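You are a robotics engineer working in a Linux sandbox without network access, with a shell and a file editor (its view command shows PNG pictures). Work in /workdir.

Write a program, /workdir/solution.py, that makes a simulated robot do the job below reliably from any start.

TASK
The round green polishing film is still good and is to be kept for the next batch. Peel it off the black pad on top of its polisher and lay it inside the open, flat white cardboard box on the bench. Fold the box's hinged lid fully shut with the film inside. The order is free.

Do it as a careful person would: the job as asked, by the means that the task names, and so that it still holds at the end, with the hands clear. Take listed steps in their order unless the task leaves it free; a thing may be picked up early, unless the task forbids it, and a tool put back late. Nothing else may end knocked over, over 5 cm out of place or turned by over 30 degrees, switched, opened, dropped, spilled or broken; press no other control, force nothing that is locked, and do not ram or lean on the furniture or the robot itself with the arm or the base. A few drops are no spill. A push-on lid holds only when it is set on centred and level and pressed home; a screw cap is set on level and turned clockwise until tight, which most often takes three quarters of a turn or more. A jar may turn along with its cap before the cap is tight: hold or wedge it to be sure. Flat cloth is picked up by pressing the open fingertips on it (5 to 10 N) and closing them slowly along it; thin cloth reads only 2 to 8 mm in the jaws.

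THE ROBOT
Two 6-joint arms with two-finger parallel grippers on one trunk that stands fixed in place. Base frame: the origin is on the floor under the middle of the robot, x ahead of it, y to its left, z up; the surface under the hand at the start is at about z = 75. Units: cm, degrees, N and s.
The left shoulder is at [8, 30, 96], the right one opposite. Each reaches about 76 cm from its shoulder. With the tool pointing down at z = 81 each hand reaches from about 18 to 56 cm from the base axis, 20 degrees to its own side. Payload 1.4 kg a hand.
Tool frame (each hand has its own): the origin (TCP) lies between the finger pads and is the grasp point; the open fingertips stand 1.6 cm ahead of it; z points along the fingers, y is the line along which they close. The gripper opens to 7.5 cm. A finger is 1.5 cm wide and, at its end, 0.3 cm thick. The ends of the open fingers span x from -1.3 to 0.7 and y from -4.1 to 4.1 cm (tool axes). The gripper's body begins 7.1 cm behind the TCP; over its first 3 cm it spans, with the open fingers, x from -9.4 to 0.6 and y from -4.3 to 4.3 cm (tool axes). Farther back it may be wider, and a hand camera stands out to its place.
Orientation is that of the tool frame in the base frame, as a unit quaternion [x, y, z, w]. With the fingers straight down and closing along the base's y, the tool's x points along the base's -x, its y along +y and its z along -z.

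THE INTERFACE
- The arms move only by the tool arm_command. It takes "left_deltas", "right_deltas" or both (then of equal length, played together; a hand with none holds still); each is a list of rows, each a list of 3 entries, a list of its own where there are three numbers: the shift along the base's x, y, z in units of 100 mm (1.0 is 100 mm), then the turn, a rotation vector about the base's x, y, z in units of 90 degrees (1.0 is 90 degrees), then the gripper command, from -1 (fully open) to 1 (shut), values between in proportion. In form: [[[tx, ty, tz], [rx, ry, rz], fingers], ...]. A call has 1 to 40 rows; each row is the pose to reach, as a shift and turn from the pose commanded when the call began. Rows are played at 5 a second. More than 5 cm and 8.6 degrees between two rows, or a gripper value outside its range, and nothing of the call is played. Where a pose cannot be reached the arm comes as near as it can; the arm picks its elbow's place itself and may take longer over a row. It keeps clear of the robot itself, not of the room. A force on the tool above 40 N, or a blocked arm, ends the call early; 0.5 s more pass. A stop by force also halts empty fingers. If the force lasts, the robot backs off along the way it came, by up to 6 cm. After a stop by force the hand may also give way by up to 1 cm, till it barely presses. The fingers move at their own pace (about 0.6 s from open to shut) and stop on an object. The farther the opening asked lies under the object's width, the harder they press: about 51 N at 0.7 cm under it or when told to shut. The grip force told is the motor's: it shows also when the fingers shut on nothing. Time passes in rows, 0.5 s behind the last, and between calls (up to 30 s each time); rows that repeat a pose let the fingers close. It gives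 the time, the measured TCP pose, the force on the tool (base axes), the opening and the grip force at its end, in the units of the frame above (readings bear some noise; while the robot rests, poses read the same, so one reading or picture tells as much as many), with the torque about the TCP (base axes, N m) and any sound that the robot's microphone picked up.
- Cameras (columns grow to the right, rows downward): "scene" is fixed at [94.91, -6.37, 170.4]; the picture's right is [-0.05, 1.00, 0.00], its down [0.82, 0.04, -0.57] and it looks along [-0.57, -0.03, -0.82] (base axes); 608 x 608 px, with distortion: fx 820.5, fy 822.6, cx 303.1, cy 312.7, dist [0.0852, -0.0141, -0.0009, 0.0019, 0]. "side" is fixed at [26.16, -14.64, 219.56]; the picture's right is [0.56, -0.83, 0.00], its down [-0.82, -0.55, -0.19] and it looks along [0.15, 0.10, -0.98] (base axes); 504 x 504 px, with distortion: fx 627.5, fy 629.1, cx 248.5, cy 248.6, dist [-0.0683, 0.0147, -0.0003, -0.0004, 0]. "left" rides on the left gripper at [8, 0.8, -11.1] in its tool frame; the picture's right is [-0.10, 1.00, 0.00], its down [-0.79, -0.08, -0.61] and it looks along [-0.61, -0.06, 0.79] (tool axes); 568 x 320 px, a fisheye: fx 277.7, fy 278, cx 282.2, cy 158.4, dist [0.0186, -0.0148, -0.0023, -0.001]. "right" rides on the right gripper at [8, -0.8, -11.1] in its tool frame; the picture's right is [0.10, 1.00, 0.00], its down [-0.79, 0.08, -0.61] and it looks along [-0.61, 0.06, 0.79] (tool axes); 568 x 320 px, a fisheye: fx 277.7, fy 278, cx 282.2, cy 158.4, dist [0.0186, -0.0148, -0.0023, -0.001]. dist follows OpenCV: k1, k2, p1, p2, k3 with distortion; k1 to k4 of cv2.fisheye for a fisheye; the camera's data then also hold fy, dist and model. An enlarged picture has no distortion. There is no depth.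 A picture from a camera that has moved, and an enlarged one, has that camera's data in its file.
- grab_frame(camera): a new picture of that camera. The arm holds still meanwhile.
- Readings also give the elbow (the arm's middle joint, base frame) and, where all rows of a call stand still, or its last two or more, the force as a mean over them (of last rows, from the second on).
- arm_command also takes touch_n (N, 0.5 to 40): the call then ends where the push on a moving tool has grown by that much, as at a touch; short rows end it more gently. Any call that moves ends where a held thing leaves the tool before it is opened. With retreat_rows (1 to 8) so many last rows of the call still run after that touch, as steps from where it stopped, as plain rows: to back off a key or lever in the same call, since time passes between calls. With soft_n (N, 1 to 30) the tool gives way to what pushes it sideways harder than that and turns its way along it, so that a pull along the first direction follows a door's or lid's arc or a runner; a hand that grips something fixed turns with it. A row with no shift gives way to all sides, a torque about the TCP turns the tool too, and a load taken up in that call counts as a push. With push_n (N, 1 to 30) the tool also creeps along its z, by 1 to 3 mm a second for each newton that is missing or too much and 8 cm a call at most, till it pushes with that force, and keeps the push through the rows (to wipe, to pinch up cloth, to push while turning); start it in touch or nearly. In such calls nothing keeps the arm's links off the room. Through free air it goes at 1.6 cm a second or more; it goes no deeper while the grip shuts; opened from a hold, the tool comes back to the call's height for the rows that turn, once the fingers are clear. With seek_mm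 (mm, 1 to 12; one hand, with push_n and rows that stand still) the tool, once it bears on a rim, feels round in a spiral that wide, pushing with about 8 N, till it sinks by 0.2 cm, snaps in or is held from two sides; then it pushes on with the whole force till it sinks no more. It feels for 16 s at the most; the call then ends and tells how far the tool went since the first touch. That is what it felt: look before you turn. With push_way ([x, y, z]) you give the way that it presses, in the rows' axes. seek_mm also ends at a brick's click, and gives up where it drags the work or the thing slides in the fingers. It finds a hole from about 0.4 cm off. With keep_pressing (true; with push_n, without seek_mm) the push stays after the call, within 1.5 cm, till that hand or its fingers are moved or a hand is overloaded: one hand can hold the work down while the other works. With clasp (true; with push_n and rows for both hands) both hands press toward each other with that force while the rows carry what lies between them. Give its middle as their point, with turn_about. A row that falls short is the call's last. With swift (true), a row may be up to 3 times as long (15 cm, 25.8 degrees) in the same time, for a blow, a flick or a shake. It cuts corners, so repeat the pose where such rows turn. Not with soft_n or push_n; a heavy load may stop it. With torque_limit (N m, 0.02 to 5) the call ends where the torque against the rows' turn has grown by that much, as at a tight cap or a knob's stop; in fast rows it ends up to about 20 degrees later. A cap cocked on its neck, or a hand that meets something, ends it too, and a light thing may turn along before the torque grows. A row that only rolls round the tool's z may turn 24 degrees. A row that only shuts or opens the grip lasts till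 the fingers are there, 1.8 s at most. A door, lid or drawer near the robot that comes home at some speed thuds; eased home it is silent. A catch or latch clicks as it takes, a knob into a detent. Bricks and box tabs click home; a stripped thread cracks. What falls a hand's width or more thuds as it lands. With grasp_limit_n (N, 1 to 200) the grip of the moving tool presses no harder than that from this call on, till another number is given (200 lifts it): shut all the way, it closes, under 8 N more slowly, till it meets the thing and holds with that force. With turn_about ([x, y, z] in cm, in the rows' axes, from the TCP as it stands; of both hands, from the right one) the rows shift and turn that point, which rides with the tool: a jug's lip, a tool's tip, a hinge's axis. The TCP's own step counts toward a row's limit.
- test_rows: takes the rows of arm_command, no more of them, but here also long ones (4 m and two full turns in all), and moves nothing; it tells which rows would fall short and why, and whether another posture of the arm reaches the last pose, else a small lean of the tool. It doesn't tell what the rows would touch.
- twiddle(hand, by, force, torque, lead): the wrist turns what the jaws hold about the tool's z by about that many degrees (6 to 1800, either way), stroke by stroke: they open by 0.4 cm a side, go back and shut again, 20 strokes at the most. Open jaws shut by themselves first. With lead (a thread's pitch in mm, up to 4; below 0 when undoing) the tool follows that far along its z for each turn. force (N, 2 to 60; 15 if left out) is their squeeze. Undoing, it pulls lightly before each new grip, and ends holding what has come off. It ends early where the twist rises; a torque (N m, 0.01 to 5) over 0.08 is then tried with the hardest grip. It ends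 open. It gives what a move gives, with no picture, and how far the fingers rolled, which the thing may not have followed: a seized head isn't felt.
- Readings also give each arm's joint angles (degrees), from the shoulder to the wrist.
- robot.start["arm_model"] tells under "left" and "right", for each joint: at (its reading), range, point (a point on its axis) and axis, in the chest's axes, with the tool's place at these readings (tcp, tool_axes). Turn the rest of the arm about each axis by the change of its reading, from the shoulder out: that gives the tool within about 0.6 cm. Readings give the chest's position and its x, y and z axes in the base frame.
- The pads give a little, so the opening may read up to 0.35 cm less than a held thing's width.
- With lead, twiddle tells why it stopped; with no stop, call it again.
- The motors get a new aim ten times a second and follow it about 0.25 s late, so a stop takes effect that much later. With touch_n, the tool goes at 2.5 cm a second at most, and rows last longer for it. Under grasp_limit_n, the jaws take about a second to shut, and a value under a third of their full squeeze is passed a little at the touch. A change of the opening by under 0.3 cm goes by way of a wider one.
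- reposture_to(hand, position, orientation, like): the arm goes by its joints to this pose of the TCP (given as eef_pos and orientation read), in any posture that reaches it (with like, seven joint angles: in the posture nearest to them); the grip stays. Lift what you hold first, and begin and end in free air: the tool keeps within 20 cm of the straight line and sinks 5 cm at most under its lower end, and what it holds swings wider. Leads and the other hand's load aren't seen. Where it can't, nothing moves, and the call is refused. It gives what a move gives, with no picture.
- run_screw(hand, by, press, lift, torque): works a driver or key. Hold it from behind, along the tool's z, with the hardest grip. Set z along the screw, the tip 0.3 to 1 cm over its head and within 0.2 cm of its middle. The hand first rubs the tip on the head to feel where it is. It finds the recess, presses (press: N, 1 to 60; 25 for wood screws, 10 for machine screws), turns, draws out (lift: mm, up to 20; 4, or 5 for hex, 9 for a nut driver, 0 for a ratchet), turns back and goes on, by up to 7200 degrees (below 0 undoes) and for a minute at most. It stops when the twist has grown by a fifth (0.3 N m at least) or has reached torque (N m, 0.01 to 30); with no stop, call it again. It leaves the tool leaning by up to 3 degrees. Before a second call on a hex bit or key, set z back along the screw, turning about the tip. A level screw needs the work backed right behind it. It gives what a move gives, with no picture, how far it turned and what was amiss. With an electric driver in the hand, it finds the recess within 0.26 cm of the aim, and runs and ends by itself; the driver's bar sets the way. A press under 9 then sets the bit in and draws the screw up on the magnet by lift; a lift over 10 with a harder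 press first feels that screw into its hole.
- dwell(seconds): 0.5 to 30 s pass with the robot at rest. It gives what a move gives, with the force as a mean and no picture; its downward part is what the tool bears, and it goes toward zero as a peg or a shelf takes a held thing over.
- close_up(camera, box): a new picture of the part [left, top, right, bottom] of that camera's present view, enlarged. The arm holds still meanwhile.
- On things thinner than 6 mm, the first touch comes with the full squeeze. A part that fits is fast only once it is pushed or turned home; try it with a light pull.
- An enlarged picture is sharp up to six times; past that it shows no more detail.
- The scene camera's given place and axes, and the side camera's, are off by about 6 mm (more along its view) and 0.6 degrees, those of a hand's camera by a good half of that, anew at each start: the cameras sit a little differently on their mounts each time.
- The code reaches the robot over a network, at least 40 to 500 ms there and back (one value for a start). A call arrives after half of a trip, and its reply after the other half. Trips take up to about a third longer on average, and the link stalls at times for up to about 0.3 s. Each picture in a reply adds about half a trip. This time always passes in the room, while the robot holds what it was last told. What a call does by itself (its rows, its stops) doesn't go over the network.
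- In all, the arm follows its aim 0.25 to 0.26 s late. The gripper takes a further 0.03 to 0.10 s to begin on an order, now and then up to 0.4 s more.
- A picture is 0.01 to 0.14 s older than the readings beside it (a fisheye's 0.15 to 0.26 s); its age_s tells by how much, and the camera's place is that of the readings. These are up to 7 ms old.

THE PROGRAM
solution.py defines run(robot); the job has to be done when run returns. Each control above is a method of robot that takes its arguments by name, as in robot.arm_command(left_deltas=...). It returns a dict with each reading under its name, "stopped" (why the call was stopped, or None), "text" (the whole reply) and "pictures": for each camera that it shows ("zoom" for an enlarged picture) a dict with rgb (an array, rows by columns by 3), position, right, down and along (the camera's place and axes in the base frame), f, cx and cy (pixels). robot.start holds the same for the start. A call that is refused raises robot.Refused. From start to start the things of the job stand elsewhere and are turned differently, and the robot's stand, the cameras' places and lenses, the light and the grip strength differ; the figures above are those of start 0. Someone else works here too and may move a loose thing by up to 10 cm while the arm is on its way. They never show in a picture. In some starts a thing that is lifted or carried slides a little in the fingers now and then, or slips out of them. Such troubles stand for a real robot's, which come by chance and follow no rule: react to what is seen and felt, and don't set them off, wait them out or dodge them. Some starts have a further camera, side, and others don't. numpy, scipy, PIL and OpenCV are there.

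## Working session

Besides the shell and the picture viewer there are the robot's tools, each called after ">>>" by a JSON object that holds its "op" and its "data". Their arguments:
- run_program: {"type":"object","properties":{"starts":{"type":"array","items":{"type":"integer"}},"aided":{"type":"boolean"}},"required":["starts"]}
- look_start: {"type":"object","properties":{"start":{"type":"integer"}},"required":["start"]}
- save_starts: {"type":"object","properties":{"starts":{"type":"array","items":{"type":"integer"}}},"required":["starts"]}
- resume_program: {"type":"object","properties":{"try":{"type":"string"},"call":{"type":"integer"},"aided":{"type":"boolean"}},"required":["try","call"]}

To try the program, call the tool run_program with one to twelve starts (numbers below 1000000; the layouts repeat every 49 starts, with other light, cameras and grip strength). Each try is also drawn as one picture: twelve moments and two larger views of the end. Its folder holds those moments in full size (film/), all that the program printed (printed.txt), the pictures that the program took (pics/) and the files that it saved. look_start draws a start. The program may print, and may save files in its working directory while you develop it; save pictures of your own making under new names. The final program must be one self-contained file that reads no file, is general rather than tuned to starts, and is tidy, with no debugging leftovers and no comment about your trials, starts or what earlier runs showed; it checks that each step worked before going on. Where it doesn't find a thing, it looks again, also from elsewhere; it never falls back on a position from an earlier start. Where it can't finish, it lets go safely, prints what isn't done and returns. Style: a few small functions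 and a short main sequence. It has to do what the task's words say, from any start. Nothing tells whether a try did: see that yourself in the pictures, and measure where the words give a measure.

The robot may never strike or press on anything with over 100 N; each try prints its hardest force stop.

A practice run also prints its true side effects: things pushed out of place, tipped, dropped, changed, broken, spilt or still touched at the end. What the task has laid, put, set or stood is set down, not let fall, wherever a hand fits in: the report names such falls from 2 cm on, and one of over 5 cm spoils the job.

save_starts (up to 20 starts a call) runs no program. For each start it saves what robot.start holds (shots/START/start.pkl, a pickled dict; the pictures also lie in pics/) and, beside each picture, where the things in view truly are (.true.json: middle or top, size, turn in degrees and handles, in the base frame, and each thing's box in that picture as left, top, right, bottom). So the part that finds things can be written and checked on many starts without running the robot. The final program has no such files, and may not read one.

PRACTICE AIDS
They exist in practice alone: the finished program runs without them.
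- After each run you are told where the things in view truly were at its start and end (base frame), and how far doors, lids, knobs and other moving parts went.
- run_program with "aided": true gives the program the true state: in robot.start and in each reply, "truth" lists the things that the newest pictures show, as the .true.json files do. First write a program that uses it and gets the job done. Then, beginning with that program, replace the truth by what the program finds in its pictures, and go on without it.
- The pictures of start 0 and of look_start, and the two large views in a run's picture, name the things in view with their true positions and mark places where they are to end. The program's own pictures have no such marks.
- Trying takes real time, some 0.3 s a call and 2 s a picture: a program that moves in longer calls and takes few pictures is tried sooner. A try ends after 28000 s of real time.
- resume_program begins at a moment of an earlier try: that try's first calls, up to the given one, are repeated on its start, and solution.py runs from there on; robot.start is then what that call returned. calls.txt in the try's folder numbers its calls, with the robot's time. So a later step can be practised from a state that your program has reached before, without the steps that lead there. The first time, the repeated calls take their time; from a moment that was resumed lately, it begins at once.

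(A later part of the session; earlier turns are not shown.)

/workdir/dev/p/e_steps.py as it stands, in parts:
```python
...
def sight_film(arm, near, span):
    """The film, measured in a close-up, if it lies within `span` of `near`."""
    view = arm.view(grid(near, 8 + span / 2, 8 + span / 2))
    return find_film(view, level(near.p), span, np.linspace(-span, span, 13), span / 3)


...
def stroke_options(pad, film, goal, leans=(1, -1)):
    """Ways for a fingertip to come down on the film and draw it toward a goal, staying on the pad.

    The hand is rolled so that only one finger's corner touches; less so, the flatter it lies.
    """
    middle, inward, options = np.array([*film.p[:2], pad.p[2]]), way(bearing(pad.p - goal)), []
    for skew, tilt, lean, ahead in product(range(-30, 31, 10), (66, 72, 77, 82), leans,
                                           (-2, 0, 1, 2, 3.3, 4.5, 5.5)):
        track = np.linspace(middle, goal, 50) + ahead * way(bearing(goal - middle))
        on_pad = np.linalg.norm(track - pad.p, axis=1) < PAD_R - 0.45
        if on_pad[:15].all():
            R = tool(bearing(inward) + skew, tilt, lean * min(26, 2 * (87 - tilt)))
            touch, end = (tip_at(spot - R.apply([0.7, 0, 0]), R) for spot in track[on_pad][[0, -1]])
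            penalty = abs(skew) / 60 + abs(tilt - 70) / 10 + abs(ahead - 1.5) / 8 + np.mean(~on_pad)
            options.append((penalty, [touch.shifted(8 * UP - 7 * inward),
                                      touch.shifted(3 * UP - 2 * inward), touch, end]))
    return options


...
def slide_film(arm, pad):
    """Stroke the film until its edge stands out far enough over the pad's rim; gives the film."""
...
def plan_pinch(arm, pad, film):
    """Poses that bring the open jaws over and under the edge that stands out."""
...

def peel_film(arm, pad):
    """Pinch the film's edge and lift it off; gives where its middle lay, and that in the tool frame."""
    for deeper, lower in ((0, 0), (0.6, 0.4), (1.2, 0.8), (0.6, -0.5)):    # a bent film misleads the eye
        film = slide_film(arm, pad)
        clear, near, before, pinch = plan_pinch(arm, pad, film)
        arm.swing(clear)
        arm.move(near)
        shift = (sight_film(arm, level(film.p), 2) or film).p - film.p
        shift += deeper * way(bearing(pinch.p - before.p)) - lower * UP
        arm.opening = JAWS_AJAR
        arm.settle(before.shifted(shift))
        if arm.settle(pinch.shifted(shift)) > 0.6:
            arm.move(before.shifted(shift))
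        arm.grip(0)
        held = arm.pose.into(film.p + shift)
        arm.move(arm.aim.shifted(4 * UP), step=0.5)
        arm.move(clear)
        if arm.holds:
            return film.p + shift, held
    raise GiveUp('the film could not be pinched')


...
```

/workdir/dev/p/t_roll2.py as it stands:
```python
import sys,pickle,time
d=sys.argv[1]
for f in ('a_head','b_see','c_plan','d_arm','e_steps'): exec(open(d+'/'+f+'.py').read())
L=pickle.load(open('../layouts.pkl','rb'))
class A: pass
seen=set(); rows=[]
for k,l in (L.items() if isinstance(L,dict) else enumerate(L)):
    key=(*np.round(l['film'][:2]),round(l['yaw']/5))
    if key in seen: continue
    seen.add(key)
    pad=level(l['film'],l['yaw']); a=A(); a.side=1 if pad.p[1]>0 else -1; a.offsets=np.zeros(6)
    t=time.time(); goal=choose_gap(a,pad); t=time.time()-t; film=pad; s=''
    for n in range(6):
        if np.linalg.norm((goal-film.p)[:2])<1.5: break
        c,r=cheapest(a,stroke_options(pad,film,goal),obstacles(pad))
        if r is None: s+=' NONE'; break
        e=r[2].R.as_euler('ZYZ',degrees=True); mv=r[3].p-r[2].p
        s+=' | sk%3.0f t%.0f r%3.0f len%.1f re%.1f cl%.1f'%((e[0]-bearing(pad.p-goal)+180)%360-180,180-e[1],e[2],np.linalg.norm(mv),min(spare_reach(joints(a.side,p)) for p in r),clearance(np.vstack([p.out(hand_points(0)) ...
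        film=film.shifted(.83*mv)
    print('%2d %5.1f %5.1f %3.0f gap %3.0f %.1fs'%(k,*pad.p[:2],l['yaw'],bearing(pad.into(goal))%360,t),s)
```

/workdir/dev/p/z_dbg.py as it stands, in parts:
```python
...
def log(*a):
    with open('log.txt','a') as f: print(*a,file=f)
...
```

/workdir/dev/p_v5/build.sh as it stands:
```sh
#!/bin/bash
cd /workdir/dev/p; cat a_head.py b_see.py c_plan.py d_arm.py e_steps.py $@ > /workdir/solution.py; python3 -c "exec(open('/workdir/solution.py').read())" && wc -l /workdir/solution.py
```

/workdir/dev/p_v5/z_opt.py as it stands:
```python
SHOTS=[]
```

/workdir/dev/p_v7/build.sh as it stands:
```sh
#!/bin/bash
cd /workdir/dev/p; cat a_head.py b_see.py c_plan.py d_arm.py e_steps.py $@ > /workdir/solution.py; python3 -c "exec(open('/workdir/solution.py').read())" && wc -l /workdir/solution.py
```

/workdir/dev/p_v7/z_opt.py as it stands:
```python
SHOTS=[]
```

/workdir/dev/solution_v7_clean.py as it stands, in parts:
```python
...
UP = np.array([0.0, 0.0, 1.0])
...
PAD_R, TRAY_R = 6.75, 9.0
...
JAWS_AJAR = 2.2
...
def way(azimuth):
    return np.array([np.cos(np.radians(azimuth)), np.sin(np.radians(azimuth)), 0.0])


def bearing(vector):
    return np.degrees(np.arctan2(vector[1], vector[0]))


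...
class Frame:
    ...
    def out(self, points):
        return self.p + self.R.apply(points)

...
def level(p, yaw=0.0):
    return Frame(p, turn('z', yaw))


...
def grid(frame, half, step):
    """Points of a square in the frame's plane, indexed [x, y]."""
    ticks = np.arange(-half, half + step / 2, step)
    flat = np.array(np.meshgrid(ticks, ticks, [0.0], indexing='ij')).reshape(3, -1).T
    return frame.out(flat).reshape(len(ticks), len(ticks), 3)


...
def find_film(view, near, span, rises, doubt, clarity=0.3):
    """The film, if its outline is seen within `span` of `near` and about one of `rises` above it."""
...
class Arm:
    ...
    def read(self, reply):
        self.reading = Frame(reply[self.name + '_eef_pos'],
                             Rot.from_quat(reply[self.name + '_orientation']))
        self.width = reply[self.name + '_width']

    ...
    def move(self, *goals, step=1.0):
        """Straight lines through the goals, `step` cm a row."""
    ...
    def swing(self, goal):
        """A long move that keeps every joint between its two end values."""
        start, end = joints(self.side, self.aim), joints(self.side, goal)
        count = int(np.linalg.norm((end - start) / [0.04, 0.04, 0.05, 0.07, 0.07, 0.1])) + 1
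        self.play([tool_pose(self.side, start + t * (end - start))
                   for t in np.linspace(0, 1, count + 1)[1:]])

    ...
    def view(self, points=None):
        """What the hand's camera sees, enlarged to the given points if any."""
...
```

View /workdir/dev/v.png

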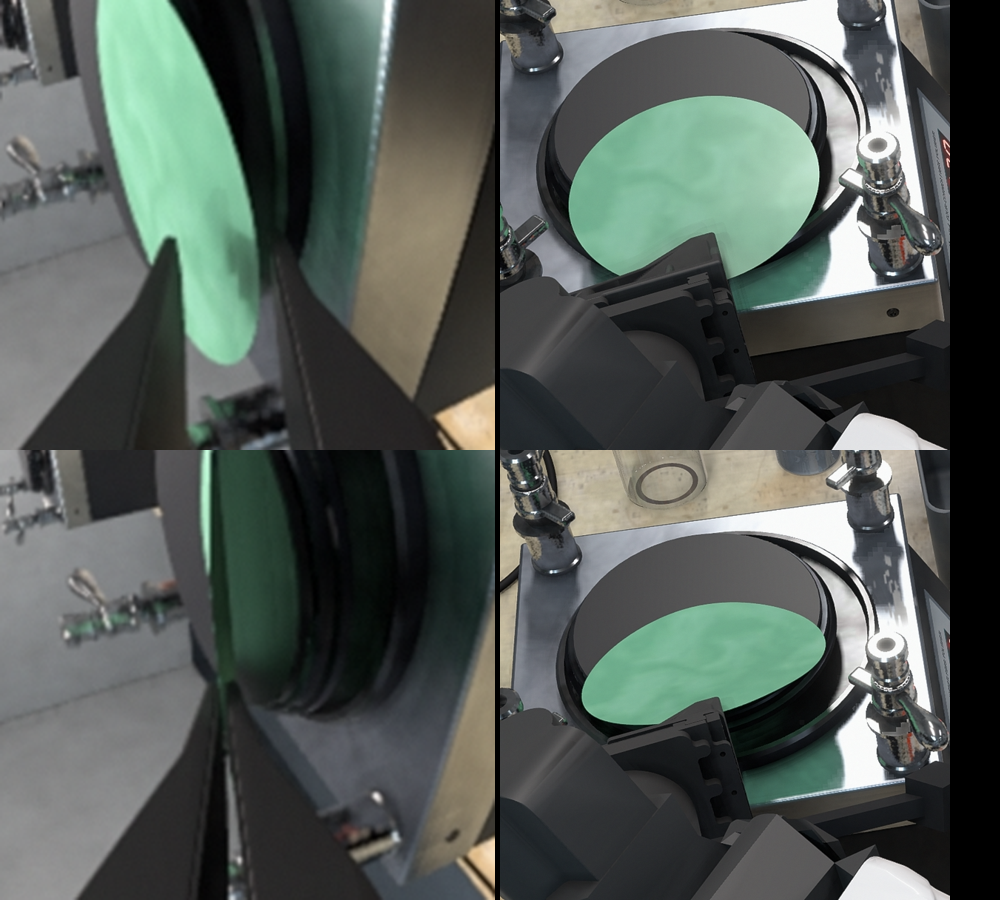

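```bash
cd /workdir; python3 - <<'E'
import glob,re,numpy as np
def vec(s): return np.array([float(x) for x in re.findall(r'-?\d+\.?\d*',s)][:3])
for f in sorted(glob.glob('runs/04[08]*/log.txt')+glob.glob('runs/063*/log.txt')+glob.glob('runs/07[1-4]*/log.txt')):
    L=open(f).read().split('\n'); pad=None; out=[]; lags=[]; tips=[]
    for l in L:
        if 'calibrate -> <' in l: pad=vec(l.split('<')[1]); continue
        if pad is None: continue
        if 'sight_film -> <' in l:
            out.append('[%s] %.1f'%(' '.join(lags),np.linalg.norm((vec(l.split('<')[1])-pad)[:2]))); lags=[]
        if re.search(r'slide_film:\d+\+',l):
            lag=vec(l.split('lag')[1]); cmd=vec(l.split('cmd')[1]); lags.append('%.1f'%lag[2])
        if 'slide_film -> <' in l: break
    s=int(f.split('start')[1].split('/')[0])
    if out and (s%49 in (16,46,24,19,10,5,15) or float(out[-1].split()[-1])>4.9): print(f.split('/')[1][:3],'L%d'%(s%49),' '.join(out[1:]))
E
```

```text
040 L10 [0.5 0.7 1.1 1.3] 3.9
040 L16 [0.5 1.1 1.3] 2.5 [0.5 1.2] 4.3
040 L19 [0.7 1.1 1.1] 2.5 [0.9 0.9 0.8 1.3] 4.2
040 L24 [0.4 1.2] 0.8 [0.4 1.1 1.3] 6.2
040 L46 [1.2] 2.3 [0.7 0.8 1.2] 4.2
040 L16 [0.6 0.9 1.3] 2.5 [0.7 1.0 1.2] 4.3
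048 L15 
048 L16 [0.5 0.7 1.3 1.3 1.2 1.2] 2.5 [0.7 0.8 1.0 1.3 1.3 1.3] 4.0
048 L19 [0.8 0.9 1.1 1.3 1.3 1.2] 2.5 [0.8 0.9 1.2 1.2 1.2] 4.4
048 L24 [0.5 1.2 1.2 1.2 1.2] 1.4 [0.7 1.2 1.3 1.2 1.2] 2.8 [0.6 1.1 1.3 1.3 1.3 1.2] 4.2
048 L46 [0.8 1.3 1.2 1.2 1.2] 1.4 [1.0 0.8 1.0 1.3 1.3 1.2 1.3] 4.0
063 L15 [1.1 1.3 1.2 1.2] 2.1 [1.1 1.0 1.0 1.3 1.2 1.2 1.2] 4.8
063 L19 [1.1 1.2 0.8 0.8] 2.5 [0.8 1.1 1.3 1.2 1.2] 4.3
071 L5 [0.8 1.2 1.2 1.2] 3.1 [1.0 0.8 1.2 1.2 1.2 1.2] 4.5
071 L10 [0.2 1.2 1.2 1.2 1.2] 4.0
071 L15 [0.8 1.0 1.4 1.3 1.3] 2.4 [0.8 1.3 1.2 1.2] 3.6
071 L16 [0.5 1.0 1.3 1.3 1.3] 0.5 [0.9 1.0 1.0 1.1 1.3 1.3 1.3] 1.4 [0.8 1.0 1.3 1.3 1.3 1.2] 2.0 [0.8 1.3 1.3 1.3 1.2] 3.2 [1.0 0.8 1.1 1.2 1.3 1.3 1.3] 4.1
071 L19 [0.6 1.1 1.3 1.2 1.2 1.2] 3.7
071 L24 [0.6 1.2 1.2 0.9] 0.4 [0.1 1.2 1.2 0.4 0.0] 0.7 [0.8 1.2 1.2 0.9 0.7] 3.4
071 L46 [0.8 1.0 1.2 1.2 1.2 1.2] 0.7 [0.8 0.9 1.3 1.3 1.3 1.2] 1.4 [0.8 0.9 1.4 1.3 1.2 1.2] 2.4 [0.8 0.9 1.2 1.3 1.3] 3.0 [1.0 0.9 1.0 1.3 1.3 1.3 1.2] 3.4
072 L16 [0.7 0.9 1.0 1.3 1.2 1.3] 2.6 [0.8 0.9 1.1 1.3 1.3 1.2] 4.4
072 L19 [0.8 0.9 1.2 1.2 1.1] 2.4 [0.8 0.7 1.2 1.2 1.3 1.2] 4.0
072 L24 [0.4 1.3 1.2 -0.1 -0.2] 0.3 [0.7 1.6 1.5 0.2 0.4] 2.2 [0.6 1.6 1.5 -0.0 -0.1] 5.3
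072 L46 [0.9 1.0 1.2 1.2 1.2 1.2] 2.7 [0.9 1.1 1.2 1.1 1.1] 4.0
072 L16 [0.7 1.1 0.9 1.2 1.2 1.2 1.2] 2.4 [0.8 0.9 0.9 1.1 1.3 1.3 1.3 1.3] 4.4
072 L46 [1.1 1.0 0.9 1.3 1.3 1.3] 0.9 [0.7 1.0 1.3 1.3 1.3] 2.2 [0.9 1.1 1.3 1.1 1.0] 3.4
073 L24 [0.5 1.2 1.2 0.0 -0.2] 0.4 [0.5 1.1 1.3 1.3 0.2 0.1] 2.3 [0.9 0.7 1.0 1.3 1.3 0.1 -0.1] 4.9
074 L10 [0.5 0.6 1.2 1.2 1.3] 4.1
074 L16 [0.6 1.0 1.2 1.3 1.2 1.2] 2.6 [0.7 0.9 1.2 1.2 1.2 1.2] 4.6
074 L19 [0.7 1.2 1.2 1.2] 2.5 [1.0 0.8 1.1 1.3 1.3 1.2 1.3] 4.1
074 L24 [0.3 1.1 1.3 1.3 0.0 -0.1] 0.4 [0.5 0.8 1.3 1.2 0.2 -0.1] 2.2 [0.4 1.0 1.2 1.2 0.2 -0.0] 5.4 [1.1 0.9 1.1 1.0 1.3 0.9 0.9] 4.7
```

```bash
cd /workdir/dev/p; python3 - <<'E'
s=open('e_steps.py').read()
old=s[s.index("def peel_film"):s.index("        arm.opening = JAWS_AJAR\n")]
new='''def approach_film(arm, film, clear, near):
    """Come up to the film, sighting it twice; gives the farther place, as a half-hidden film seems nearer."""
    arm.swing(clear)
    first = sight_film(arm, film, 2)
    arm.move(near)
    places = [seen.p for seen in (first, sight_film(arm, film, 2)) if seen]
    return max(places, key=near.R.apply(UP).dot, default=film.p)


def peel_film(arm, pad):
    """Pinch the film's edge and lift it off; gives where its middle lay, and that in the tool frame."""
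    for deeper, lower in ((0, 0), (0.6, 0.4), (1.2, 0.8), (0.6, -0.5)):    # a bent film misleads the eye
        film = slide_film(arm, pad)
        clear, near, before, pinch = plan_pinch(arm, pad, film)
        shift = approach_film(arm, film, clear, near) - film.p
        shift += deeper * way(bearing(pinch.p - before.p)) - lower * UP
'''
s=s.replace(old,new).replace("< PAD_R - 0.45","< PAD_R - 0.75").replace("on_pad[:15].all()","on_pad[:12].all()")
s=s.replace("view = arm.view(grid(near, 8 + span / 2, 8 + span / 2))\n    return find_film(view, level(near.p)","view = arm.view(grid(near, 8 + span / 2, 8 + span / 2))\n    return find_film(view, level(near.p)")
open('e_steps.py','w').write(s)
E
python3 t_roll2.py .
```

```text
 0  71.8  -6.9   0 gap 180 1.3s  | sk  0 t72 r 26 len3.9 re4.8 cl2.2
 1  66.8   8.1   0 gap 180 2.1s  | sk  0 t66 r 26 len4.7 re4.5 cl2.4
 5  71.8   3.1   0 gap 180 1.2s  | sk 10 t72 r-26 len2.7 re2.9 cl2.7 | sk 10 t72 r-26 len2.5 re2.8 cl2.7
 7  61.8   3.1   0 gap 180 1.4s  | sk  0 t66 r 26 len4.7 re5.5 cl2.4
 9  66.8 -11.9   0 gap 180 1.3s  | sk  0 t66 r 26 len4.7 re7.0 cl2.4
10  62.8  31.7  45 gap 180 1.0s  | sk  0 t66 r 26 len4.7 re2.6 cl2.4
15  71.8  -1.9   0 gap 180 1.2s  | sk  0 t72 r 26 len3.9 re2.7 cl2.2
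16  76.9  24.6  45 gap  90 1.4s  | sk 10 t82 r-10 len2.7 re3.4 cl2.9 | sk 10 t82 r-10 len2.5 re3.3 cl2.9
17  66.8  -6.9   0 gap 180 1.2s  | sk  0 t66 r 26 len4.7 re5.7 cl2.4
19  74.1 -27.4 -45 gap 270 1.8s  | sk  0 t77 r-20 len2.7 re2.8 cl2.9 | sk  0 t77 r-20 len2.5 re2.7 cl2.9
21  66.8  -1.9   0 gap 180 1.2s  | sk  0 t66 r 26 len4.7 re3.7 cl2.4
22  60.0 -48.6 -45 gap 180 1.5s  | sk  0 t66 r 26 len4.7 re9.4 cl2.4
23  66.8   3.1   0 gap 180 1.2s  | sk  0 t72 r 26 len3.9 re5.0 cl2.2
24  76.9  17.6  45 gap  90 1.2s  | sk  0 t77 r 20 len1.4 re3.0 cl3.2 | sk  0 t77 r 20 len1.5 re3.0 cl3.2 | sk  0 t77 r 20 len1.5 re3.0 cl3.1
32  71.8  13.1   0 gap 180 1.0s  | sk  0 t66 r 26 len4.7 re2.2 cl2.4
44  71.8 -16.9   0 gap 180 1.1s  | sk  0 t66 r 26 len4.7 re4.6 cl2.4
46  76.9  31.7  45 gap  90 1.4s  | sk 10 t82 r 10 len3.9 re2.4 cl2.1
48  61.8  -6.9   0 gap 180 1.5s  | sk  0 t66 r 26 len4.7 re8.4 cl2.4
```

```bash
cd /workdir/dev/p; ./build.sh z_dbg.py z_opt.py; cat > ../strokes.py <<'E'
import glob,re,sys,numpy as np
def vec(s): return np.array([float(x) for x in re.findall(r'-?\d+\.?\d*',s)][:3])
for f in sorted(glob.glob('/workdir/runs/%s*/log.txt'%sys.argv[1])):
    L=open(f).read().split('\n'); pad=None; out=[]; lags=[]; far=None; looks=[]
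    for l in L:
        if 'calibrate -> <' in l: pad=vec(l.split('<')[1]); continue
        if pad is None: continue
        if far is None:
            if 'sight_film -> <' in l: out.append('[%s] %.1f'%(lags[-1] if lags else '',np.linalg.norm((vec(l.split('<')[1])-pad)[:2]))); lags=[]
            if re.search(r'slide_film:\d+\+',l): lags.append('%.1f'%vec(l.split('lag')[1])[2])
            if 'slide_film -> <' in l: far=vec(l.split('<')[1])
        else:
            if 'heading' in l: h=np.radians(float(l.split('heading')[1].split()[0])); u=np.array([np.cos(h),np.sin(h),0])
            if 'fit_film' in l: d=vec(l.split('<')[1])-far; looks.append('%.2f/%.2f(%s)'%(d@u,d[2],l.split('clear')[1].split()[0]))
            if 'peel_film ->' in l: break
    s=int(f.split('start')[1].split('/')[0]); T=open(f).read()
    print(s,'L%d'%(s%49),' '.join(out[1:]),'| looks',*looks,'| off',*re.findall(r'sight_filled_box -> <.*?> (\[.*?\])',T)[:2],'| draws',T.count('draw_film ->'),'folds',T.count('fold_lid ->'),'cling',max(re.findall(r'cling score (\S+)',T) or ['-']))
E
```

```text
1043 /workdir/solution.py
```

>>> {"op": "run_program", "data": {"starts": [5218,5267,5316,5259,5289,5213,5150]}}

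```text
start 5218: the program ran to its end; ended at 417 s after 187 calls; force stops 0; side effects: none; picture: runs/075_start5218/film.png
truly, at the start (base frame, cm): polishing film middle [76.9, 17.6, 101.9]; lapping film box middle [53.5, -1.3, 75.7], turned -167.0 degrees; film box lid middle [55.9, -12.1, 82.3], turned to 125.0 degrees (shut 0.0, open 125.0); bottle cap middle [52.8, 19.8, 90.2], turned -25.0 degrees; water bottle middle [52.8, 19.8, 82.8], turned -25.0 degrees; masking tape roll middle [47.4, 29.5, 76.0], turned -15.0 degrees; rubber polishing pad middle [60.2, 38.5, 81.5], turned -48.0 degrees; rubber polishing pad middle [60.5, 38.1, 81.5], turned -48.0 degrees; rubber polishing pad middle [60.9, 37.7, 81.5], turned -48.0 degrees; rubber polishing pad middle [61.3, 37.3, 81.5], turned -48.0 degrees; rubber polishing pad middle [61.7, 36.9, 81.5], turned -48.0 degrees; start key middle [34.8, 36.4, 87.0], slid to -0.0 (shut 0.0, open 0.1); mains switch middle [35.4, 33.1, 78.5], turned to 12.0 degrees (shut -12.0, open 12.0); clear plastic tub middle [63.6, 34.6, 78.7], turned -48.0 degrees; clear key middle [33.2, 38.0, 87.0], slid to -0.0 (shut 0.0, open 0.1); clear plastic bag middle [67.5, 30.6, 82.4]
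truly, at the end (base frame, cm): polishing film middle [53.9, -1.5, 75.4]; lapping film box middle [53.5, -1.2, 75.7], turned -167.0 degrees; film box lid middle [53.4, -1.1, 76.5], turned to -0.0 degrees (shut 0.0, open 125.0); front right clamp lever middle [40.5, 36.9, 104.3], turned to 112.0 degrees (shut 0.0, open 115.0); front left clamp lever middle [28.3, 49.6, 104.3], turned to 115.0 degrees (shut 0.0, open 115.0); jog key middle [31.6, 39.6, 87.0], slid to -0.0 (shut 0.0, open 0.1); clear key middle [33.2, 38.0, 87.0], slid to -0.0 (shut 0.0, open 0.1); down key middle [30.1, 41.2, 87.0], slid to -0.0 (shut 0.0, open 0.1); start key middle [34.8, 36.4, 87.0], slid to -0.0 (shut 0.0, open 0.1); up key middle [28.5, 42.8, 87.0], slid to -0.0 (shut 0.0, open 0.1); mode key middle [26.9, 44.4, 87.0], slid to -0.0 (shut 0.0, open 0.1); polishing film middle [41.9, 51.7, 101.9]; rubber polishing pad middle [41.9, 51.7, 101.6], turned -45.0 degrees; platen middle [41.9, 51.7, 100.8], turned to 0.0 degrees (shut 0.0, open 360.0); mains switch middle [35.4, 33.1, 78.5], turned to 12.0 degrees (shut -12.0, open 12.0); short-tailed cable coil middle [17.7, 28.0, 76.1], turned -45.0 degrees
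truly, parts that move: film box lid turns from 0 (shut) to 125 (open) degrees: 125 at the start, -0 to 125 on the way, -0 at the end; start key slides from 0 (shut) to 1 (open) mm: -0 at the start, -0 to -0 on the way, -0 at the end; mains switch turns from -12 (shut) to 12 (open) degrees: 12 at the start, 12 to 12 on the way, 12 at the end; clear key slides from 0 (shut) to 1 (open) mm: -0 at the start, -0 to -0 on the way, -0 at the end; front right clamp lever turns from 0 (shut) to 115 (open) degrees: 112 at the start, 0 to 112 on the way, 112 at the end; jog key slides from 0 (shut) to 1 (open) mm: -0 at the start, -0 to -0 on the way, -0 at the end; down key slides from 0 (shut) to 1 (open) mm: -0 at the start, -0 to -0 on the way, -0 at the end; up key slides from 0 (shut) to 1 (open) mm: -0 at the start, -0 to -0 on the way, -0 at the end
Done: the film lies in the box and the lid is shut.

start 5267: the program ran to its end; ended at 334 s after 137 calls; force stops 0; side effects: none; picture: runs/075_start5267/film.png
truly, at the start (base frame, cm): polishing film middle [76.9, 17.6, 101.9]; lapping film box middle [53.5, -1.3, 75.7], turned -167.0 degrees; film box lid middle [55.9, -12.1, 82.3], turned to 125.0 degrees (shut 0.0, open 125.0); bottle cap middle [52.8, 19.8, 90.2], turned -25.0 degrees; water bottle middle [52.8, 19.8, 82.8], turned -25.0 degrees; masking tape roll middle [47.4, 29.5, 76.0], turned -15.0 degrees; rubber polishing pad middle [60.2, 38.5, 81.5], turned -48.0 degrees; rubber polishing pad middle [60.5, 38.1, 81.5], turned -48.0 degrees; rubber polishing pad middle [60.9, 37.7, 81.5], turned -48.0 degrees; rubber polishing pad middle [61.3, 37.3, 81.5], turned -48.0 degrees; rubber polishing pad middle [61.7, 36.9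, 81.5], turned -48.0 degrees; start key middle [34.8, 36.4, 87.0], slid to -0.0 (shut 0.0, open 0.1); mains switch middle [35.4, 33.1, 78.5], turned to 12.0 degrees (shut -12.0, open 12.0); clear plastic tub middle [63.6, 34.6, 78.7], turned -48.0 degrees; clear plastic bag middle [67.5, 30.6, 82.4]; first fibre polisher middle [39.9, 49.2, 91.2], turned -45.0 degrees
truly, at the end (base frame, cm): polishing film middle [53.8, -1.4, 75.4]; lapping film box middle [53.5, -1.2, 75.7], turned -167.0 degrees; film box lid middle [53.5, -1.1, 76.5], turned to -0.0 degrees (shut 0.0, open 125.0); front right clamp lever middle [40.5, 36.9, 104.3], turned to 112.0 degrees (shut 0.0, open 115.0); jog key middle [31.6, 39.6, 87.0], slid to -0.0 (shut 0.0, open 0.1); clear key middle [33.2, 38.0, 87.0], slid to -0.0 (shut 0.0, open 0.1); down key middle [30.1, 41.2, 87.0], slid to -0.0 (shut 0.0, open 0.1); start key middle [34.8, 36.4, 87.0], slid to -0.0 (shut 0.0, open 0.1); polishing film middle [41.9, 51.7, 101.9]; rubber polishing pad middle [41.9, 51.7, 101.6], turned -45.0 degrees; platen middle [41.9, 51.7, 100.8], turned to 0.0 degrees (shut 0.0, open 360.0); mains switch middle [35.4, 33.1, 78.5], turned to 12.0 degrees (shut -12.0, open 12.0); short-tailed cable coil middle [17.7, 28.0, 76.1], turned -45.0 degrees; first fibre polisher middle [39.9, 49.2, 91.2], turned -45.0 degrees; cable tail middle [22.4, 44.1, 77.2]; clear key middle [68.0, 4.0, 87.0], slid to -0.0 (shut 0.0, open 0.1)
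truly, parts that move: film box lid turns from 0 (shut) to 125 (open) degrees: 125 at the start, -0 to 125 on the way, -0 at the end; start key slides from 0 (shut) to 1 (open) mm: -0 at the start, -0 to -0 on the way, -0 at the end; mains switch turns from -12 (shut) to 12 (open) degrees: 12 at the start, 12 to 12 on the way, 12 at the end; front left clamp lever turns from 0 (shut) to 115 (open) degrees: 0 at the start, 0 to 115 on the way, 0 at the end; platen turns from 0 (shut) to 360 (open) degrees: 0 at the start, -0.1 to 0 on the way, 0 at the end; front right clamp lever turns from 0 (shut) to 115 (open) degrees: 112 at the start, 0 to 112 on the way, 112 at the end; jog key slides from 0 (shut) to 1 (open) mm: -0 at the start, -0 to -0 on the way, -0 at the end; clear key slides from 0 (shut) to 1 (open) mm: -0 at the start, -0 to -0 on the way, -0 at the end
Done: the film lies in the box and the lid is shut.

start 5316: the program ran to its end; ended at 309 s after 141 calls; force stops 0; side effects: none; picture: runs/075_start5316/film.png
truly, at the start (base frame, cm): polishing film middle [76.9, 17.6, 101.9]; lapping film box middle [53.5, -1.3, 75.7], turned -167.0 degrees; film box lid middle [55.9, -12.1, 82.3], turned to 125.0 degrees (shut 0.0, open 125.0); bottle cap middle [52.8, 19.8, 90.2], turned -25.0 degrees; masking tape roll middle [47.4, 29.5, 76.0], turned -15.0 degrees; water bottle middle [52.8, 19.8, 82.8], turned -25.0 degrees; rubber polishing pad middle [60.2, 38.5, 81.5], turned -48.0 degrees; rubber polishing pad middle [60.5, 38.1, 81.5], turned -48.0 degrees; rubber polishing pad middle [60.9, 37.7, 81.5], turned -48.0 degrees; rubber polishing pad middle [61.3, 37.3, 81.5], turned -48.0 degrees; rubber polishing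 pad middle [61.7, 36.9, 81.5], turned -48.0 degrees; start key middle [34.8, 36.4, 87.0], slid to -0.0 (shut 0.0, open 0.1); mains switch middle [35.4, 33.1, 78.5], turned to 12.0 degrees (shut -12.0, open 12.0); clear plastic tub middle [63.6, 34.6, 78.7], turned -48.0 degrees; clear key middle [33.2, 38.0, 87.0], slid to -0.0 (shut 0.0, open 0.1); clear plastic bag middle [67.5, 30.6, 82.4]
truly, at the end (base frame, cm): polishing film middle [53.8, -1.0, 75.6]; lapping film box middle [53.5, -1.3, 75.7], turned -167.0 degrees; film box lid middle [53.5, -1.2, 76.5], turned to -0.0 degrees (shut 0.0, open 125.0); front right clamp lever middle [40.5, 36.9, 104.3], turned to 112.0 degrees (shut 0.0, open 115.0); front left clamp lever middle [28.3, 49.6, 104.3], turned to 115.0 degrees (shut 0.0, open 115.0); jog key middle [31.6, 39.6, 87.0], slid to -0.0 (shut 0.0, open 0.1); clear key middle [33.2, 38.0, 87.0], slid to -0.0 (shut 0.0, open 0.1); down key middle [30.1, 41.2, 87.0], slid to -0.0 (shut 0.0, open 0.1); start key middle [34.8, 36.4, 87.0], slid to -0.0 (shut 0.0, open 0.1); up key middle [28.5, 42.8, 87.0], slid to -0.0 (shut 0.0, open 0.1); mode key middle [26.9, 44.4, 87.0], slid to -0.0 (shut 0.0, open 0.1); polishing film middle [41.9, 51.7, 101.9]; rubber polishing pad middle [41.9, 51.7, 101.6], turned -45.0 degrees; platen middle [41.9, 51.7, 100.8], turned to 0.0 degrees (shut 0.0, open 360.0); mains switch middle [35.4, 33.1, 78.5], turned to 12.0 degrees (shut -12.0, open 12.0); short-tailed cable coil middle [17.7, 28.0, 76.1], turned -45.0 degrees
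truly, parts that move: film box lid turns from 0 (shut) to 125 (open) degrees: 125 at the start, -0 to 125 on the way, -0 at the end; start key slides from 0 (shut) to 1 (open) mm: -0 at the start, -0 to -0 on the way, -0 at the end; mains switch turns from -12 (shut) to 12 (open) degrees: 12 at the start, 12 to 12 on the way, 12 at the end; clear key slides from 0 (shut) to 1 (open) mm: -0 at the start, -0 to -0 on the way, -0 at the end; front right clamp lever turns from 0 (shut) to 115 (open) degrees: 112 at the start, 0 to 112 on the way, 112 at the end; jog key slides from 0 (shut) to 1 (open) mm: -0 at the start, -0 to -0 on the way, -0 at the end; down key slides from 0 (shut) to 1 (open) mm: -0 at the start, -0 to -0 on the way, -0 at the end; up key slides from 0 (shut) to 1 (open) mm: -0 at the start, -0 to -0 on the way, -0 at the end
Done: the film lies in the box and the lid is shut.

start 5259: the program ran to its end; ended at 258 s after 122 calls; force stops 0; side effects: none; picture: runs/075_start5259/film.png
truly, at the start (base frame, cm): polishing film middle [76.9, 24.6, 101.9]; lapping film box middle [54.0, 3.7, 75.7], turned 141.0 degrees; film box lid middle [47.0, -4.9, 82.3], turned to 125.0 degrees (shut 0.0, open 125.0); bottle cap middle [52.8, 26.9, 90.2], turned -25.0 degrees; start key middle [34.8, 43.5, 87.0], slid to -0.0 (shut 0.0, open 0.1); mains switch middle [35.4, 40.2, 78.5], turned to 12.0 degrees (shut -12.0, open 12.0); water bottle middle [52.8, 26.9, 82.8], turned -25.0 degrees; masking tape roll middle [47.4, 36.6, 76.0], turned -15.0 degrees; clear key middle [33.2, 45.1, 87.0], slid to -0.0 (shut 0.0, open 0.1); jog key middle [31.6, 46.7, 87.0], slid to -0.0 (shut 0.0, open 0.1); down key middle [30.1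, 48.3, 87.0], slid to -0.0 (shut 0.0, open 0.1); front right clamp lever middle [40.5, 43.9, 104.3], turned to 112.0 degrees (shut 0.0, open 115.0); mode key middle [61.8, 17.5, 87.0], slid to -0.0 (shut 0.0, open 0.1); short-tailed cable coil middle [17.7, 35.1, 76.1], turned -45.0 degrees; rubber polishing pad middle [60.2, 45.6, 81.5], turned -48.0 degrees; rubber polishing pad middle [60.5, 45.2, 81.5], turned -48.0 degrees
truly, at the end (base frame, cm): polishing film middle [54.2, 3.4, 75.4]; lapping film box middle [54.1, 3.7, 75.7], turned 141.0 degrees; film box lid middle [54.1, 3.8, 76.5], turned to -0.0 degrees (shut 0.0, open 125.0); front left clamp lever middle [62.1, 24.8, 104.3], turned to -0.0 degrees (shut 0.0, open 115.0); bottle cap middle [52.8, 26.9, 90.2], turned -25.0 degrees; mode key middle [61.8, 17.5, 87.0], slid to -0.0 (shut 0.0, open 0.1); up key middle [63.3, 15.9, 87.0], slid to -0.0 (shut 0.0, open 0.1); down key middle [64.9, 14.3, 87.0], slid to -0.0 (shut 0.0, open 0.1); jog key middle [66.5, 12.7, 87.0], slid to -0.0 (shut 0.0, open 0.1); water bottle middle [52.8, 26.9, 82.8], turned -25.0 degrees; clear key middle [68.0, 11.1, 87.0], slid to -0.0 (shut 0.0, open 0.1); start key middle [69.6, 9.5, 87.0], slid to -0.0 (shut 0.0, open 0.1); rubber polishing pad middle [76.9, 24.7, 101.6], turned -45.0 degrees; platen middle [76.9, 24.6, 100.8], turned to -0.0 degrees (shut 0.0, open 360.0); front right clamp lever middle [77.6, 9.9, 104.3], turned to 0.0 degrees (shut 0.0, open 115.0); front right clamp lever middle [40.5, 43.9, 104.3], turned to 112.0 degrees (shut 0.0, open 115.0)
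truly, parts that move: film box lid turns from 0 (shut) to 125 (open) degrees: 125 at the start, -0 to 125 on the way, -0 at the end; start key slides from 0 (shut) to 1 (open) mm: -0 at the start, -0 to -0 on the way, -0 at the end; mains switch turns from -12 (shut) to 12 (open) degrees: 12 at the start, 12 to 12 on the way, 12 at the end; clear key slides from 0 (shut) to 1 (open) mm: -0 at the start, -0 to -0 on the way, -0 at the end; jog key slides from 0 (shut) to 1 (open) mm: -0 at the start, -0 to -0 on the way, -0 at the end; down key slides from 0 (shut) to 1 (open) mm: -0 at the start, -0 to -0 on the way, -0 at the end; front right clamp lever turns from 0 (shut) to 115 (open) degrees: 112 at the start, 0 to 112 on the way, 0 at the end; mode key slides from 0 (shut) to 1 (open) mm: -0 at the start, -0 to -0 on the way, -0 at the end
Done: the film lies in the box and the lid is shut.

start 5289: the program ran to its end; ended at 330 s after 145 calls; force stops 0; side effects: none; picture: runs/075_start5289/film.png
truly, at the start (base frame, cm): polishing film middle [76.9, 31.7, 101.9]; lapping film box middle [59.3, 8.9, 75.7], turned 125.0 degrees; film box lid middle [50.1, 2.6, 82.3], turned to 125.0 degrees (shut 0.0, open 125.0); bottle cap middle [52.8, 33.9, 90.2], turned -25.0 degrees; water bottle middle [52.8, 33.9, 82.8], turned -25.0 degrees; masking tape roll middle [47.4, 43.6, 76.0], turned -15.0 degrees; mains switch middle [35.4, 47.2, 78.5], turned to 12.0 degrees (shut -12.0, open 12.0); start key middle [34.8, 50.6, 87.0], slid to -0.0 (shut 0.0, open 0.1); mode key middle [61.8, 24.6, 87.0], slid to -0.0 (shut 0.0, open 0.1); clear key middle [33.2, 52.2, 87.0], slid to -0.0 (shut 0.0, open 0.1); up key middle [63.3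, 23.0, 87.0], slid to -0.0 (shut 0.0, open 0.1); jog key middle [31.6, 53.8, 87.0], slid to -0.0 (shut 0.0, open 0.1); front right clamp lever middle [40.5, 51.0, 104.3], turned to 112.0 degrees (shut 0.0, open 115.0); down key middle [64.9, 21.4, 87.0], slid to -0.0 (shut 0.0, open 0.1); down key middle [30.1, 55.3, 87.0], slid to -0.0 (shut 0.0, open 0.1); front left clamp lever middle [62.1, 31.8, 104.3], turned to 0.0 degrees (shut 0.0, open 115.0)
truly, at the end (base frame, cm): polishing film middle [59.5, 8.7, 75.4]; lapping film box middle [59.3, 9.0, 75.7], turned 125.0 degrees; film box lid middle [59.3, 9.0, 76.5], turned to -0.0 degrees (shut 0.0, open 125.0); front left clamp lever middle [62.1, 31.8, 104.3], turned to 0.0 degrees (shut 0.0, open 115.0); bottle cap middle [52.8, 33.9, 90.2], turned -25.0 degrees; mode key middle [61.8, 24.6, 87.0], slid to -0.0 (shut 0.0, open 0.1); up key middle [63.3, 23.0, 87.0], slid to -0.0 (shut 0.0, open 0.1); down key middle [64.9, 21.4, 87.0], slid to -0.0 (shut 0.0, open 0.1); jog key middle [66.5, 19.8, 87.0], slid to -0.0 (shut 0.0, open 0.1); clear key middle [68.0, 18.2, 87.0], slid to -0.0 (shut 0.0, open 0.1); water bottle middle [52.8, 33.9, 82.8], turned -25.0 degrees; start key middle [69.6, 16.6, 87.0], slid to -0.0 (shut 0.0, open 0.1); front right clamp lever middle [77.6, 17.0, 104.3], turned to 0.0 degrees (shut 0.0, open 115.0); rubber polishing pad middle [76.8, 31.6, 101.6], turned -45.0 degrees; platen middle [76.9, 31.7, 100.8], turned to -0.0 degrees (shut 0.0, open 360.0); front right clamp lever middle [40.5, 51.0, 104.3], turned to 112.0 degrees (shut 0.0, open 115.0)
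truly, parts that move: film box lid turns from 0 (shut) to 125 (open) degrees: 125 at the start, -0 to 125 on the way, -0 at the end; mains switch turns from -12 (shut) to 12 (open) degrees: 12 at the start, 12 to 12 on the way, 12 at the end; start key slides from 0 (shut) to 1 (open) mm: -0 at the start, -0 to -0 on the way, -0 at the end; mode key slides from 0 (shut) to 1 (open) mm: -0 at the start, -0 to -0 on the way, -0 at the end; clear key slides from 0 (shut) to 1 (open) mm: -0 at the start, -0 to -0 on the way, -0 at the end; up key slides from 0 (shut) to 1 (open) mm: -0 at the start, -0 to -0 on the way, -0 at the end; jog key slides from 0 (shut) to 1 (open) mm: -0 at the start, -0 to -0 on the way, -0 at the end; front right clamp lever turns from 0 (shut) to 115 (open) degrees: 112 at the start, 0 to 112 on the way, 0 at the end
Done: the film lies in the box and the lid is shut.

start 5213: the program ran to its end; ended at 367 s after 149 calls; force stops 0; side effects: none; picture: runs/075_start5213/film.png
truly, at the start (base frame, cm): polishing film middle [74.1, -27.4, 101.9]; lapping film box middle [58.7, -1.4, 75.7], turned 33.0 degrees; film box lid middle [52.6, 7.8, 82.3], turned to 125.0 degrees (shut 0.0, open 125.0); waste water tub middle [37.1, -35.0, 80.0], turned -135.0 degrees; mains switch middle [55.6, -20.6, 78.5], turned to 12.0 degrees (shut -12.0, open 12.0); start key middle [59.0, -20.1, 87.0], slid to -0.0 (shut 0.0, open 0.1); clear key middle [60.6, -18.5, 87.0], slid to -0.0 (shut 0.0, open 0.1); bottle cap middle [39.2, -54.1, 90.2], turned -115.0 degrees; water bottle middle [39.2, -54.1, 82.8], turned -115.0 degrees; front right clamp lever middle [59.4, -28.1, 104.3], turned to 0.0 degrees (shut 0.0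, open 115.0); lint-free wipe middle [53.8, -47.1, 75.1]; jog key middle [62.2, -17.0, 87.0], slid to -0.0 (shut 0.0, open 0.1); down key middle [63.8, -15.4, 87.0], slid to -0.0 (shut 0.0, open 0.1); up key middle [65.4, -13.8, 87.0], slid to -0.0 (shut 0.0, open 0.1); mode key middle [67.0, -12.3, 87.0], slid to -0.0 (shut 0.0, open 0.1); second fibre polisher middle [71.7, -25.3, 91.2], turned -136.0 degrees
truly, at the end (base frame, cm): polishing film middle [58.9, -1.3, 75.4]; lapping film box middle [58.7, -1.5, 75.7], turned 34.0 degrees; film box lid middle [58.7, -1.5, 76.5], turned to -0.0 degrees (shut 0.0, open 125.0); waste water tub middle [37.1, -35.0, 80.0], turned -135.0 degrees; bottle cap middle [39.2, -54.1, 90.2], turned -115.0 degrees; bottle cap middle [76.4, -3.3, 90.2], turned -115.0 degrees; front right clamp lever middle [59.4, -28.1, 104.3], turned to 0.0 degrees (shut 0.0, open 115.0); water bottle middle [39.2, -54.1, 82.8], turned -115.0 degrees; mode key middle [67.0, -12.3, 87.0], slid to -0.0 (shut 0.0, open 0.1); up key middle [65.4, -13.8, 87.0], slid to -0.0 (shut 0.0, open 0.1); front left clamp lever middle [74.3, -12.6, 104.3], turned to 0.0 degrees (shut 0.0, open 115.0); down key middle [63.8, -15.4, 87.0], slid to -0.0 (shut 0.0, open 0.1); jog key middle [62.2, -17.0, 87.0], slid to -0.0 (shut 0.0, open 0.1); clear key middle [60.6, -18.5, 87.0], slid to -0.0 (shut 0.0, open 0.1); water bottle middle [76.4, -3.3, 82.8], turned -115.0 degrees; start key middle [59.0, -20.1, 87.0], slid to -0.0 (shut 0.0, open 0.1)
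truly, parts that move: film box lid turns from 0 (shut) to 125 (open) degrees: 125 at the start, -0 to 125 on the way, -0 at the end; mains switch turns from -12 (shut) to 12 (open) degrees: 12 at the start, 12 to 12 on the way, 12 at the end; start key slides from 0 (shut) to 1 (open) mm: -0 at the start, -0 to -0 on the way, -0 at the end; clear key slides from 0 (shut) to 1 (open) mm: -0 at the start, -0 to -0 on the way, -0 at the end; front right clamp lever turns from 0 (shut) to 115 (open) degrees: 0 at the start, 0 to 0 on the way, 0 at the end; jog key slides from 0 (shut) to 1 (open) mm: -0 at the start, -0 to -0 on the way, -0 at the end; down key slides from 0 (shut) to 1 (open) mm: -0 at the start, -0 to -0 on the way, -0 at the end; up key slides from 0 (shut) to 1 (open) mm: -0 at the start, -0 to -0 on the way, -0 at the end
Done: the film lies in the box and the lid is shut.

start 5150: the program ran to its end; ended at 282 s after 122 calls; force stops 0; side effects: none; picture: runs/075_start5150/film.png
truly, at the start (base frame, cm): polishing film middle [71.8, 3.1, 101.9]; lapping film box middle [42.7, -2.3, 75.7], turned 178.0 degrees; film box lid middle [42.3, -13.4, 82.3], turned to 125.0 degrees (shut 0.0, open 125.0); waste water tub middle [51.0, -28.5, 80.0], turned -90.0 degrees; bottle cap middle [56.3, 21.7, 90.2], turned -70.0 degrees; water bottle middle [56.3, 21.7, 82.8], turned -70.0 degrees; mains switch middle [53.4, 43.4, 78.5], turned to 12.0 degrees (shut -12.0, open 12.0); start key middle [55.4, 46.2, 87.0], slid to -0.0 (shut 0.0, open 0.1); masking tape roll middle [59.4, 32.3, 76.0], turned -60.0 degrees; clear key middle [55.4, 48.4, 87.0], slid to -0.0 (shut 0.0, open 0.1); short-tailed cable coil middle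 [37.4, 52.3, 76.1], turned -90.0 degrees; jog key middle [55.4, 50.6, 87.0], slid to -0.0 (shut 0.0, open 0.1); mode key middle [56.1, 8.7, 87.0], slid to -0.0 (shut 0.0, open 0.1); down key middle [55.4, 52.9, 87.0], slid to -0.0 (shut 0.0, open 0.1); front right clamp lever middle [59.7, 42.4, 104.3], turned to 112.0 degrees (shut 0.0, open 115.0); bottle cap middle [66.0, -40.5, 90.2], turned -70.0 degrees
truly, at the end (base frame, cm): polishing film middle [43.0, -2.4, 75.4]; lapping film box middle [42.7, -2.2, 75.7], turned 177.0 degrees; film box lid middle [42.7, -2.0, 76.5], turned to -0.0 degrees (shut 0.0, open 125.0); front right clamp lever middle [61.9, -7.9, 104.3], turned to 0.0 degrees (shut 0.0, open 115.0); start key middle [55.9, -2.5, 87.0], slid to -0.0 (shut 0.0, open 0.1); clear key middle [55.9, -0.3, 87.0], slid to -0.0 (shut 0.0, open 0.1); jog key middle [56.0, 2.0, 87.0], slid to -0.0 (shut 0.0, open 0.1); down key middle [56.0, 4.2, 87.0], slid to -0.0 (shut 0.0, open 0.1); up key middle [56.0, 6.5, 87.0], slid to -0.0 (shut 0.0, open 0.1); mains switch middle [53.9, -5.2, 78.5], turned to 12.0 degrees (shut -12.0, open 12.0); mode key middle [56.1, 8.7, 87.0], slid to -0.0 (shut 0.0, open 0.1); front left clamp lever middle [61.4, 13.6, 104.3], turned to 0.0 degrees (shut 0.0, open 115.0); rubber polishing pad middle [71.8, 3.1, 101.6], turned -90.0 degrees; platen middle [71.8, 3.1, 100.8], turned to -0.0 degrees (shut 0.0, open 360.0); second fibre polisher middle [68.6, 2.8, 91.2], turned -91.0 degrees; waste water tub middle [51.0, -28.5, 80.0], turned -90.0 degrees
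truly, parts that move: film box lid turns from 0 (shut) to 125 (open) degrees: 125 at the start, -0 to 125 on the way, -0 at the end; mains switch turns from -12 (shut) to 12 (open) degrees: 12 at the start, 12 to 12 on the way, 12 at the end; start key slides from 0 (shut) to 1 (open) mm: -0 at the start, -0 to -0 on the way, -0 at the end; clear key slides from 0 (shut) to 1 (open) mm: -0 at the start, -0 to -0 on the way, -0 at the end; jog key slides from 0 (shut) to 1 (open) mm: -0 at the start, -0 to -0 on the way, -0 at the end; mode key slides from 0 (shut) to 1 (open) mm: -0 at the start, -0 to -0 on the way, -0 at the end; down key slides from 0 (shut) to 1 (open) mm: -0 at the start, -0 to -0 on the way, -0 at the end; front right clamp lever turns from 0 (shut) to 115 (open) degrees: 112 at the start, 0 to 112 on the way, 0 at the end
Done: the film lies in the box and the lid is shut.
```

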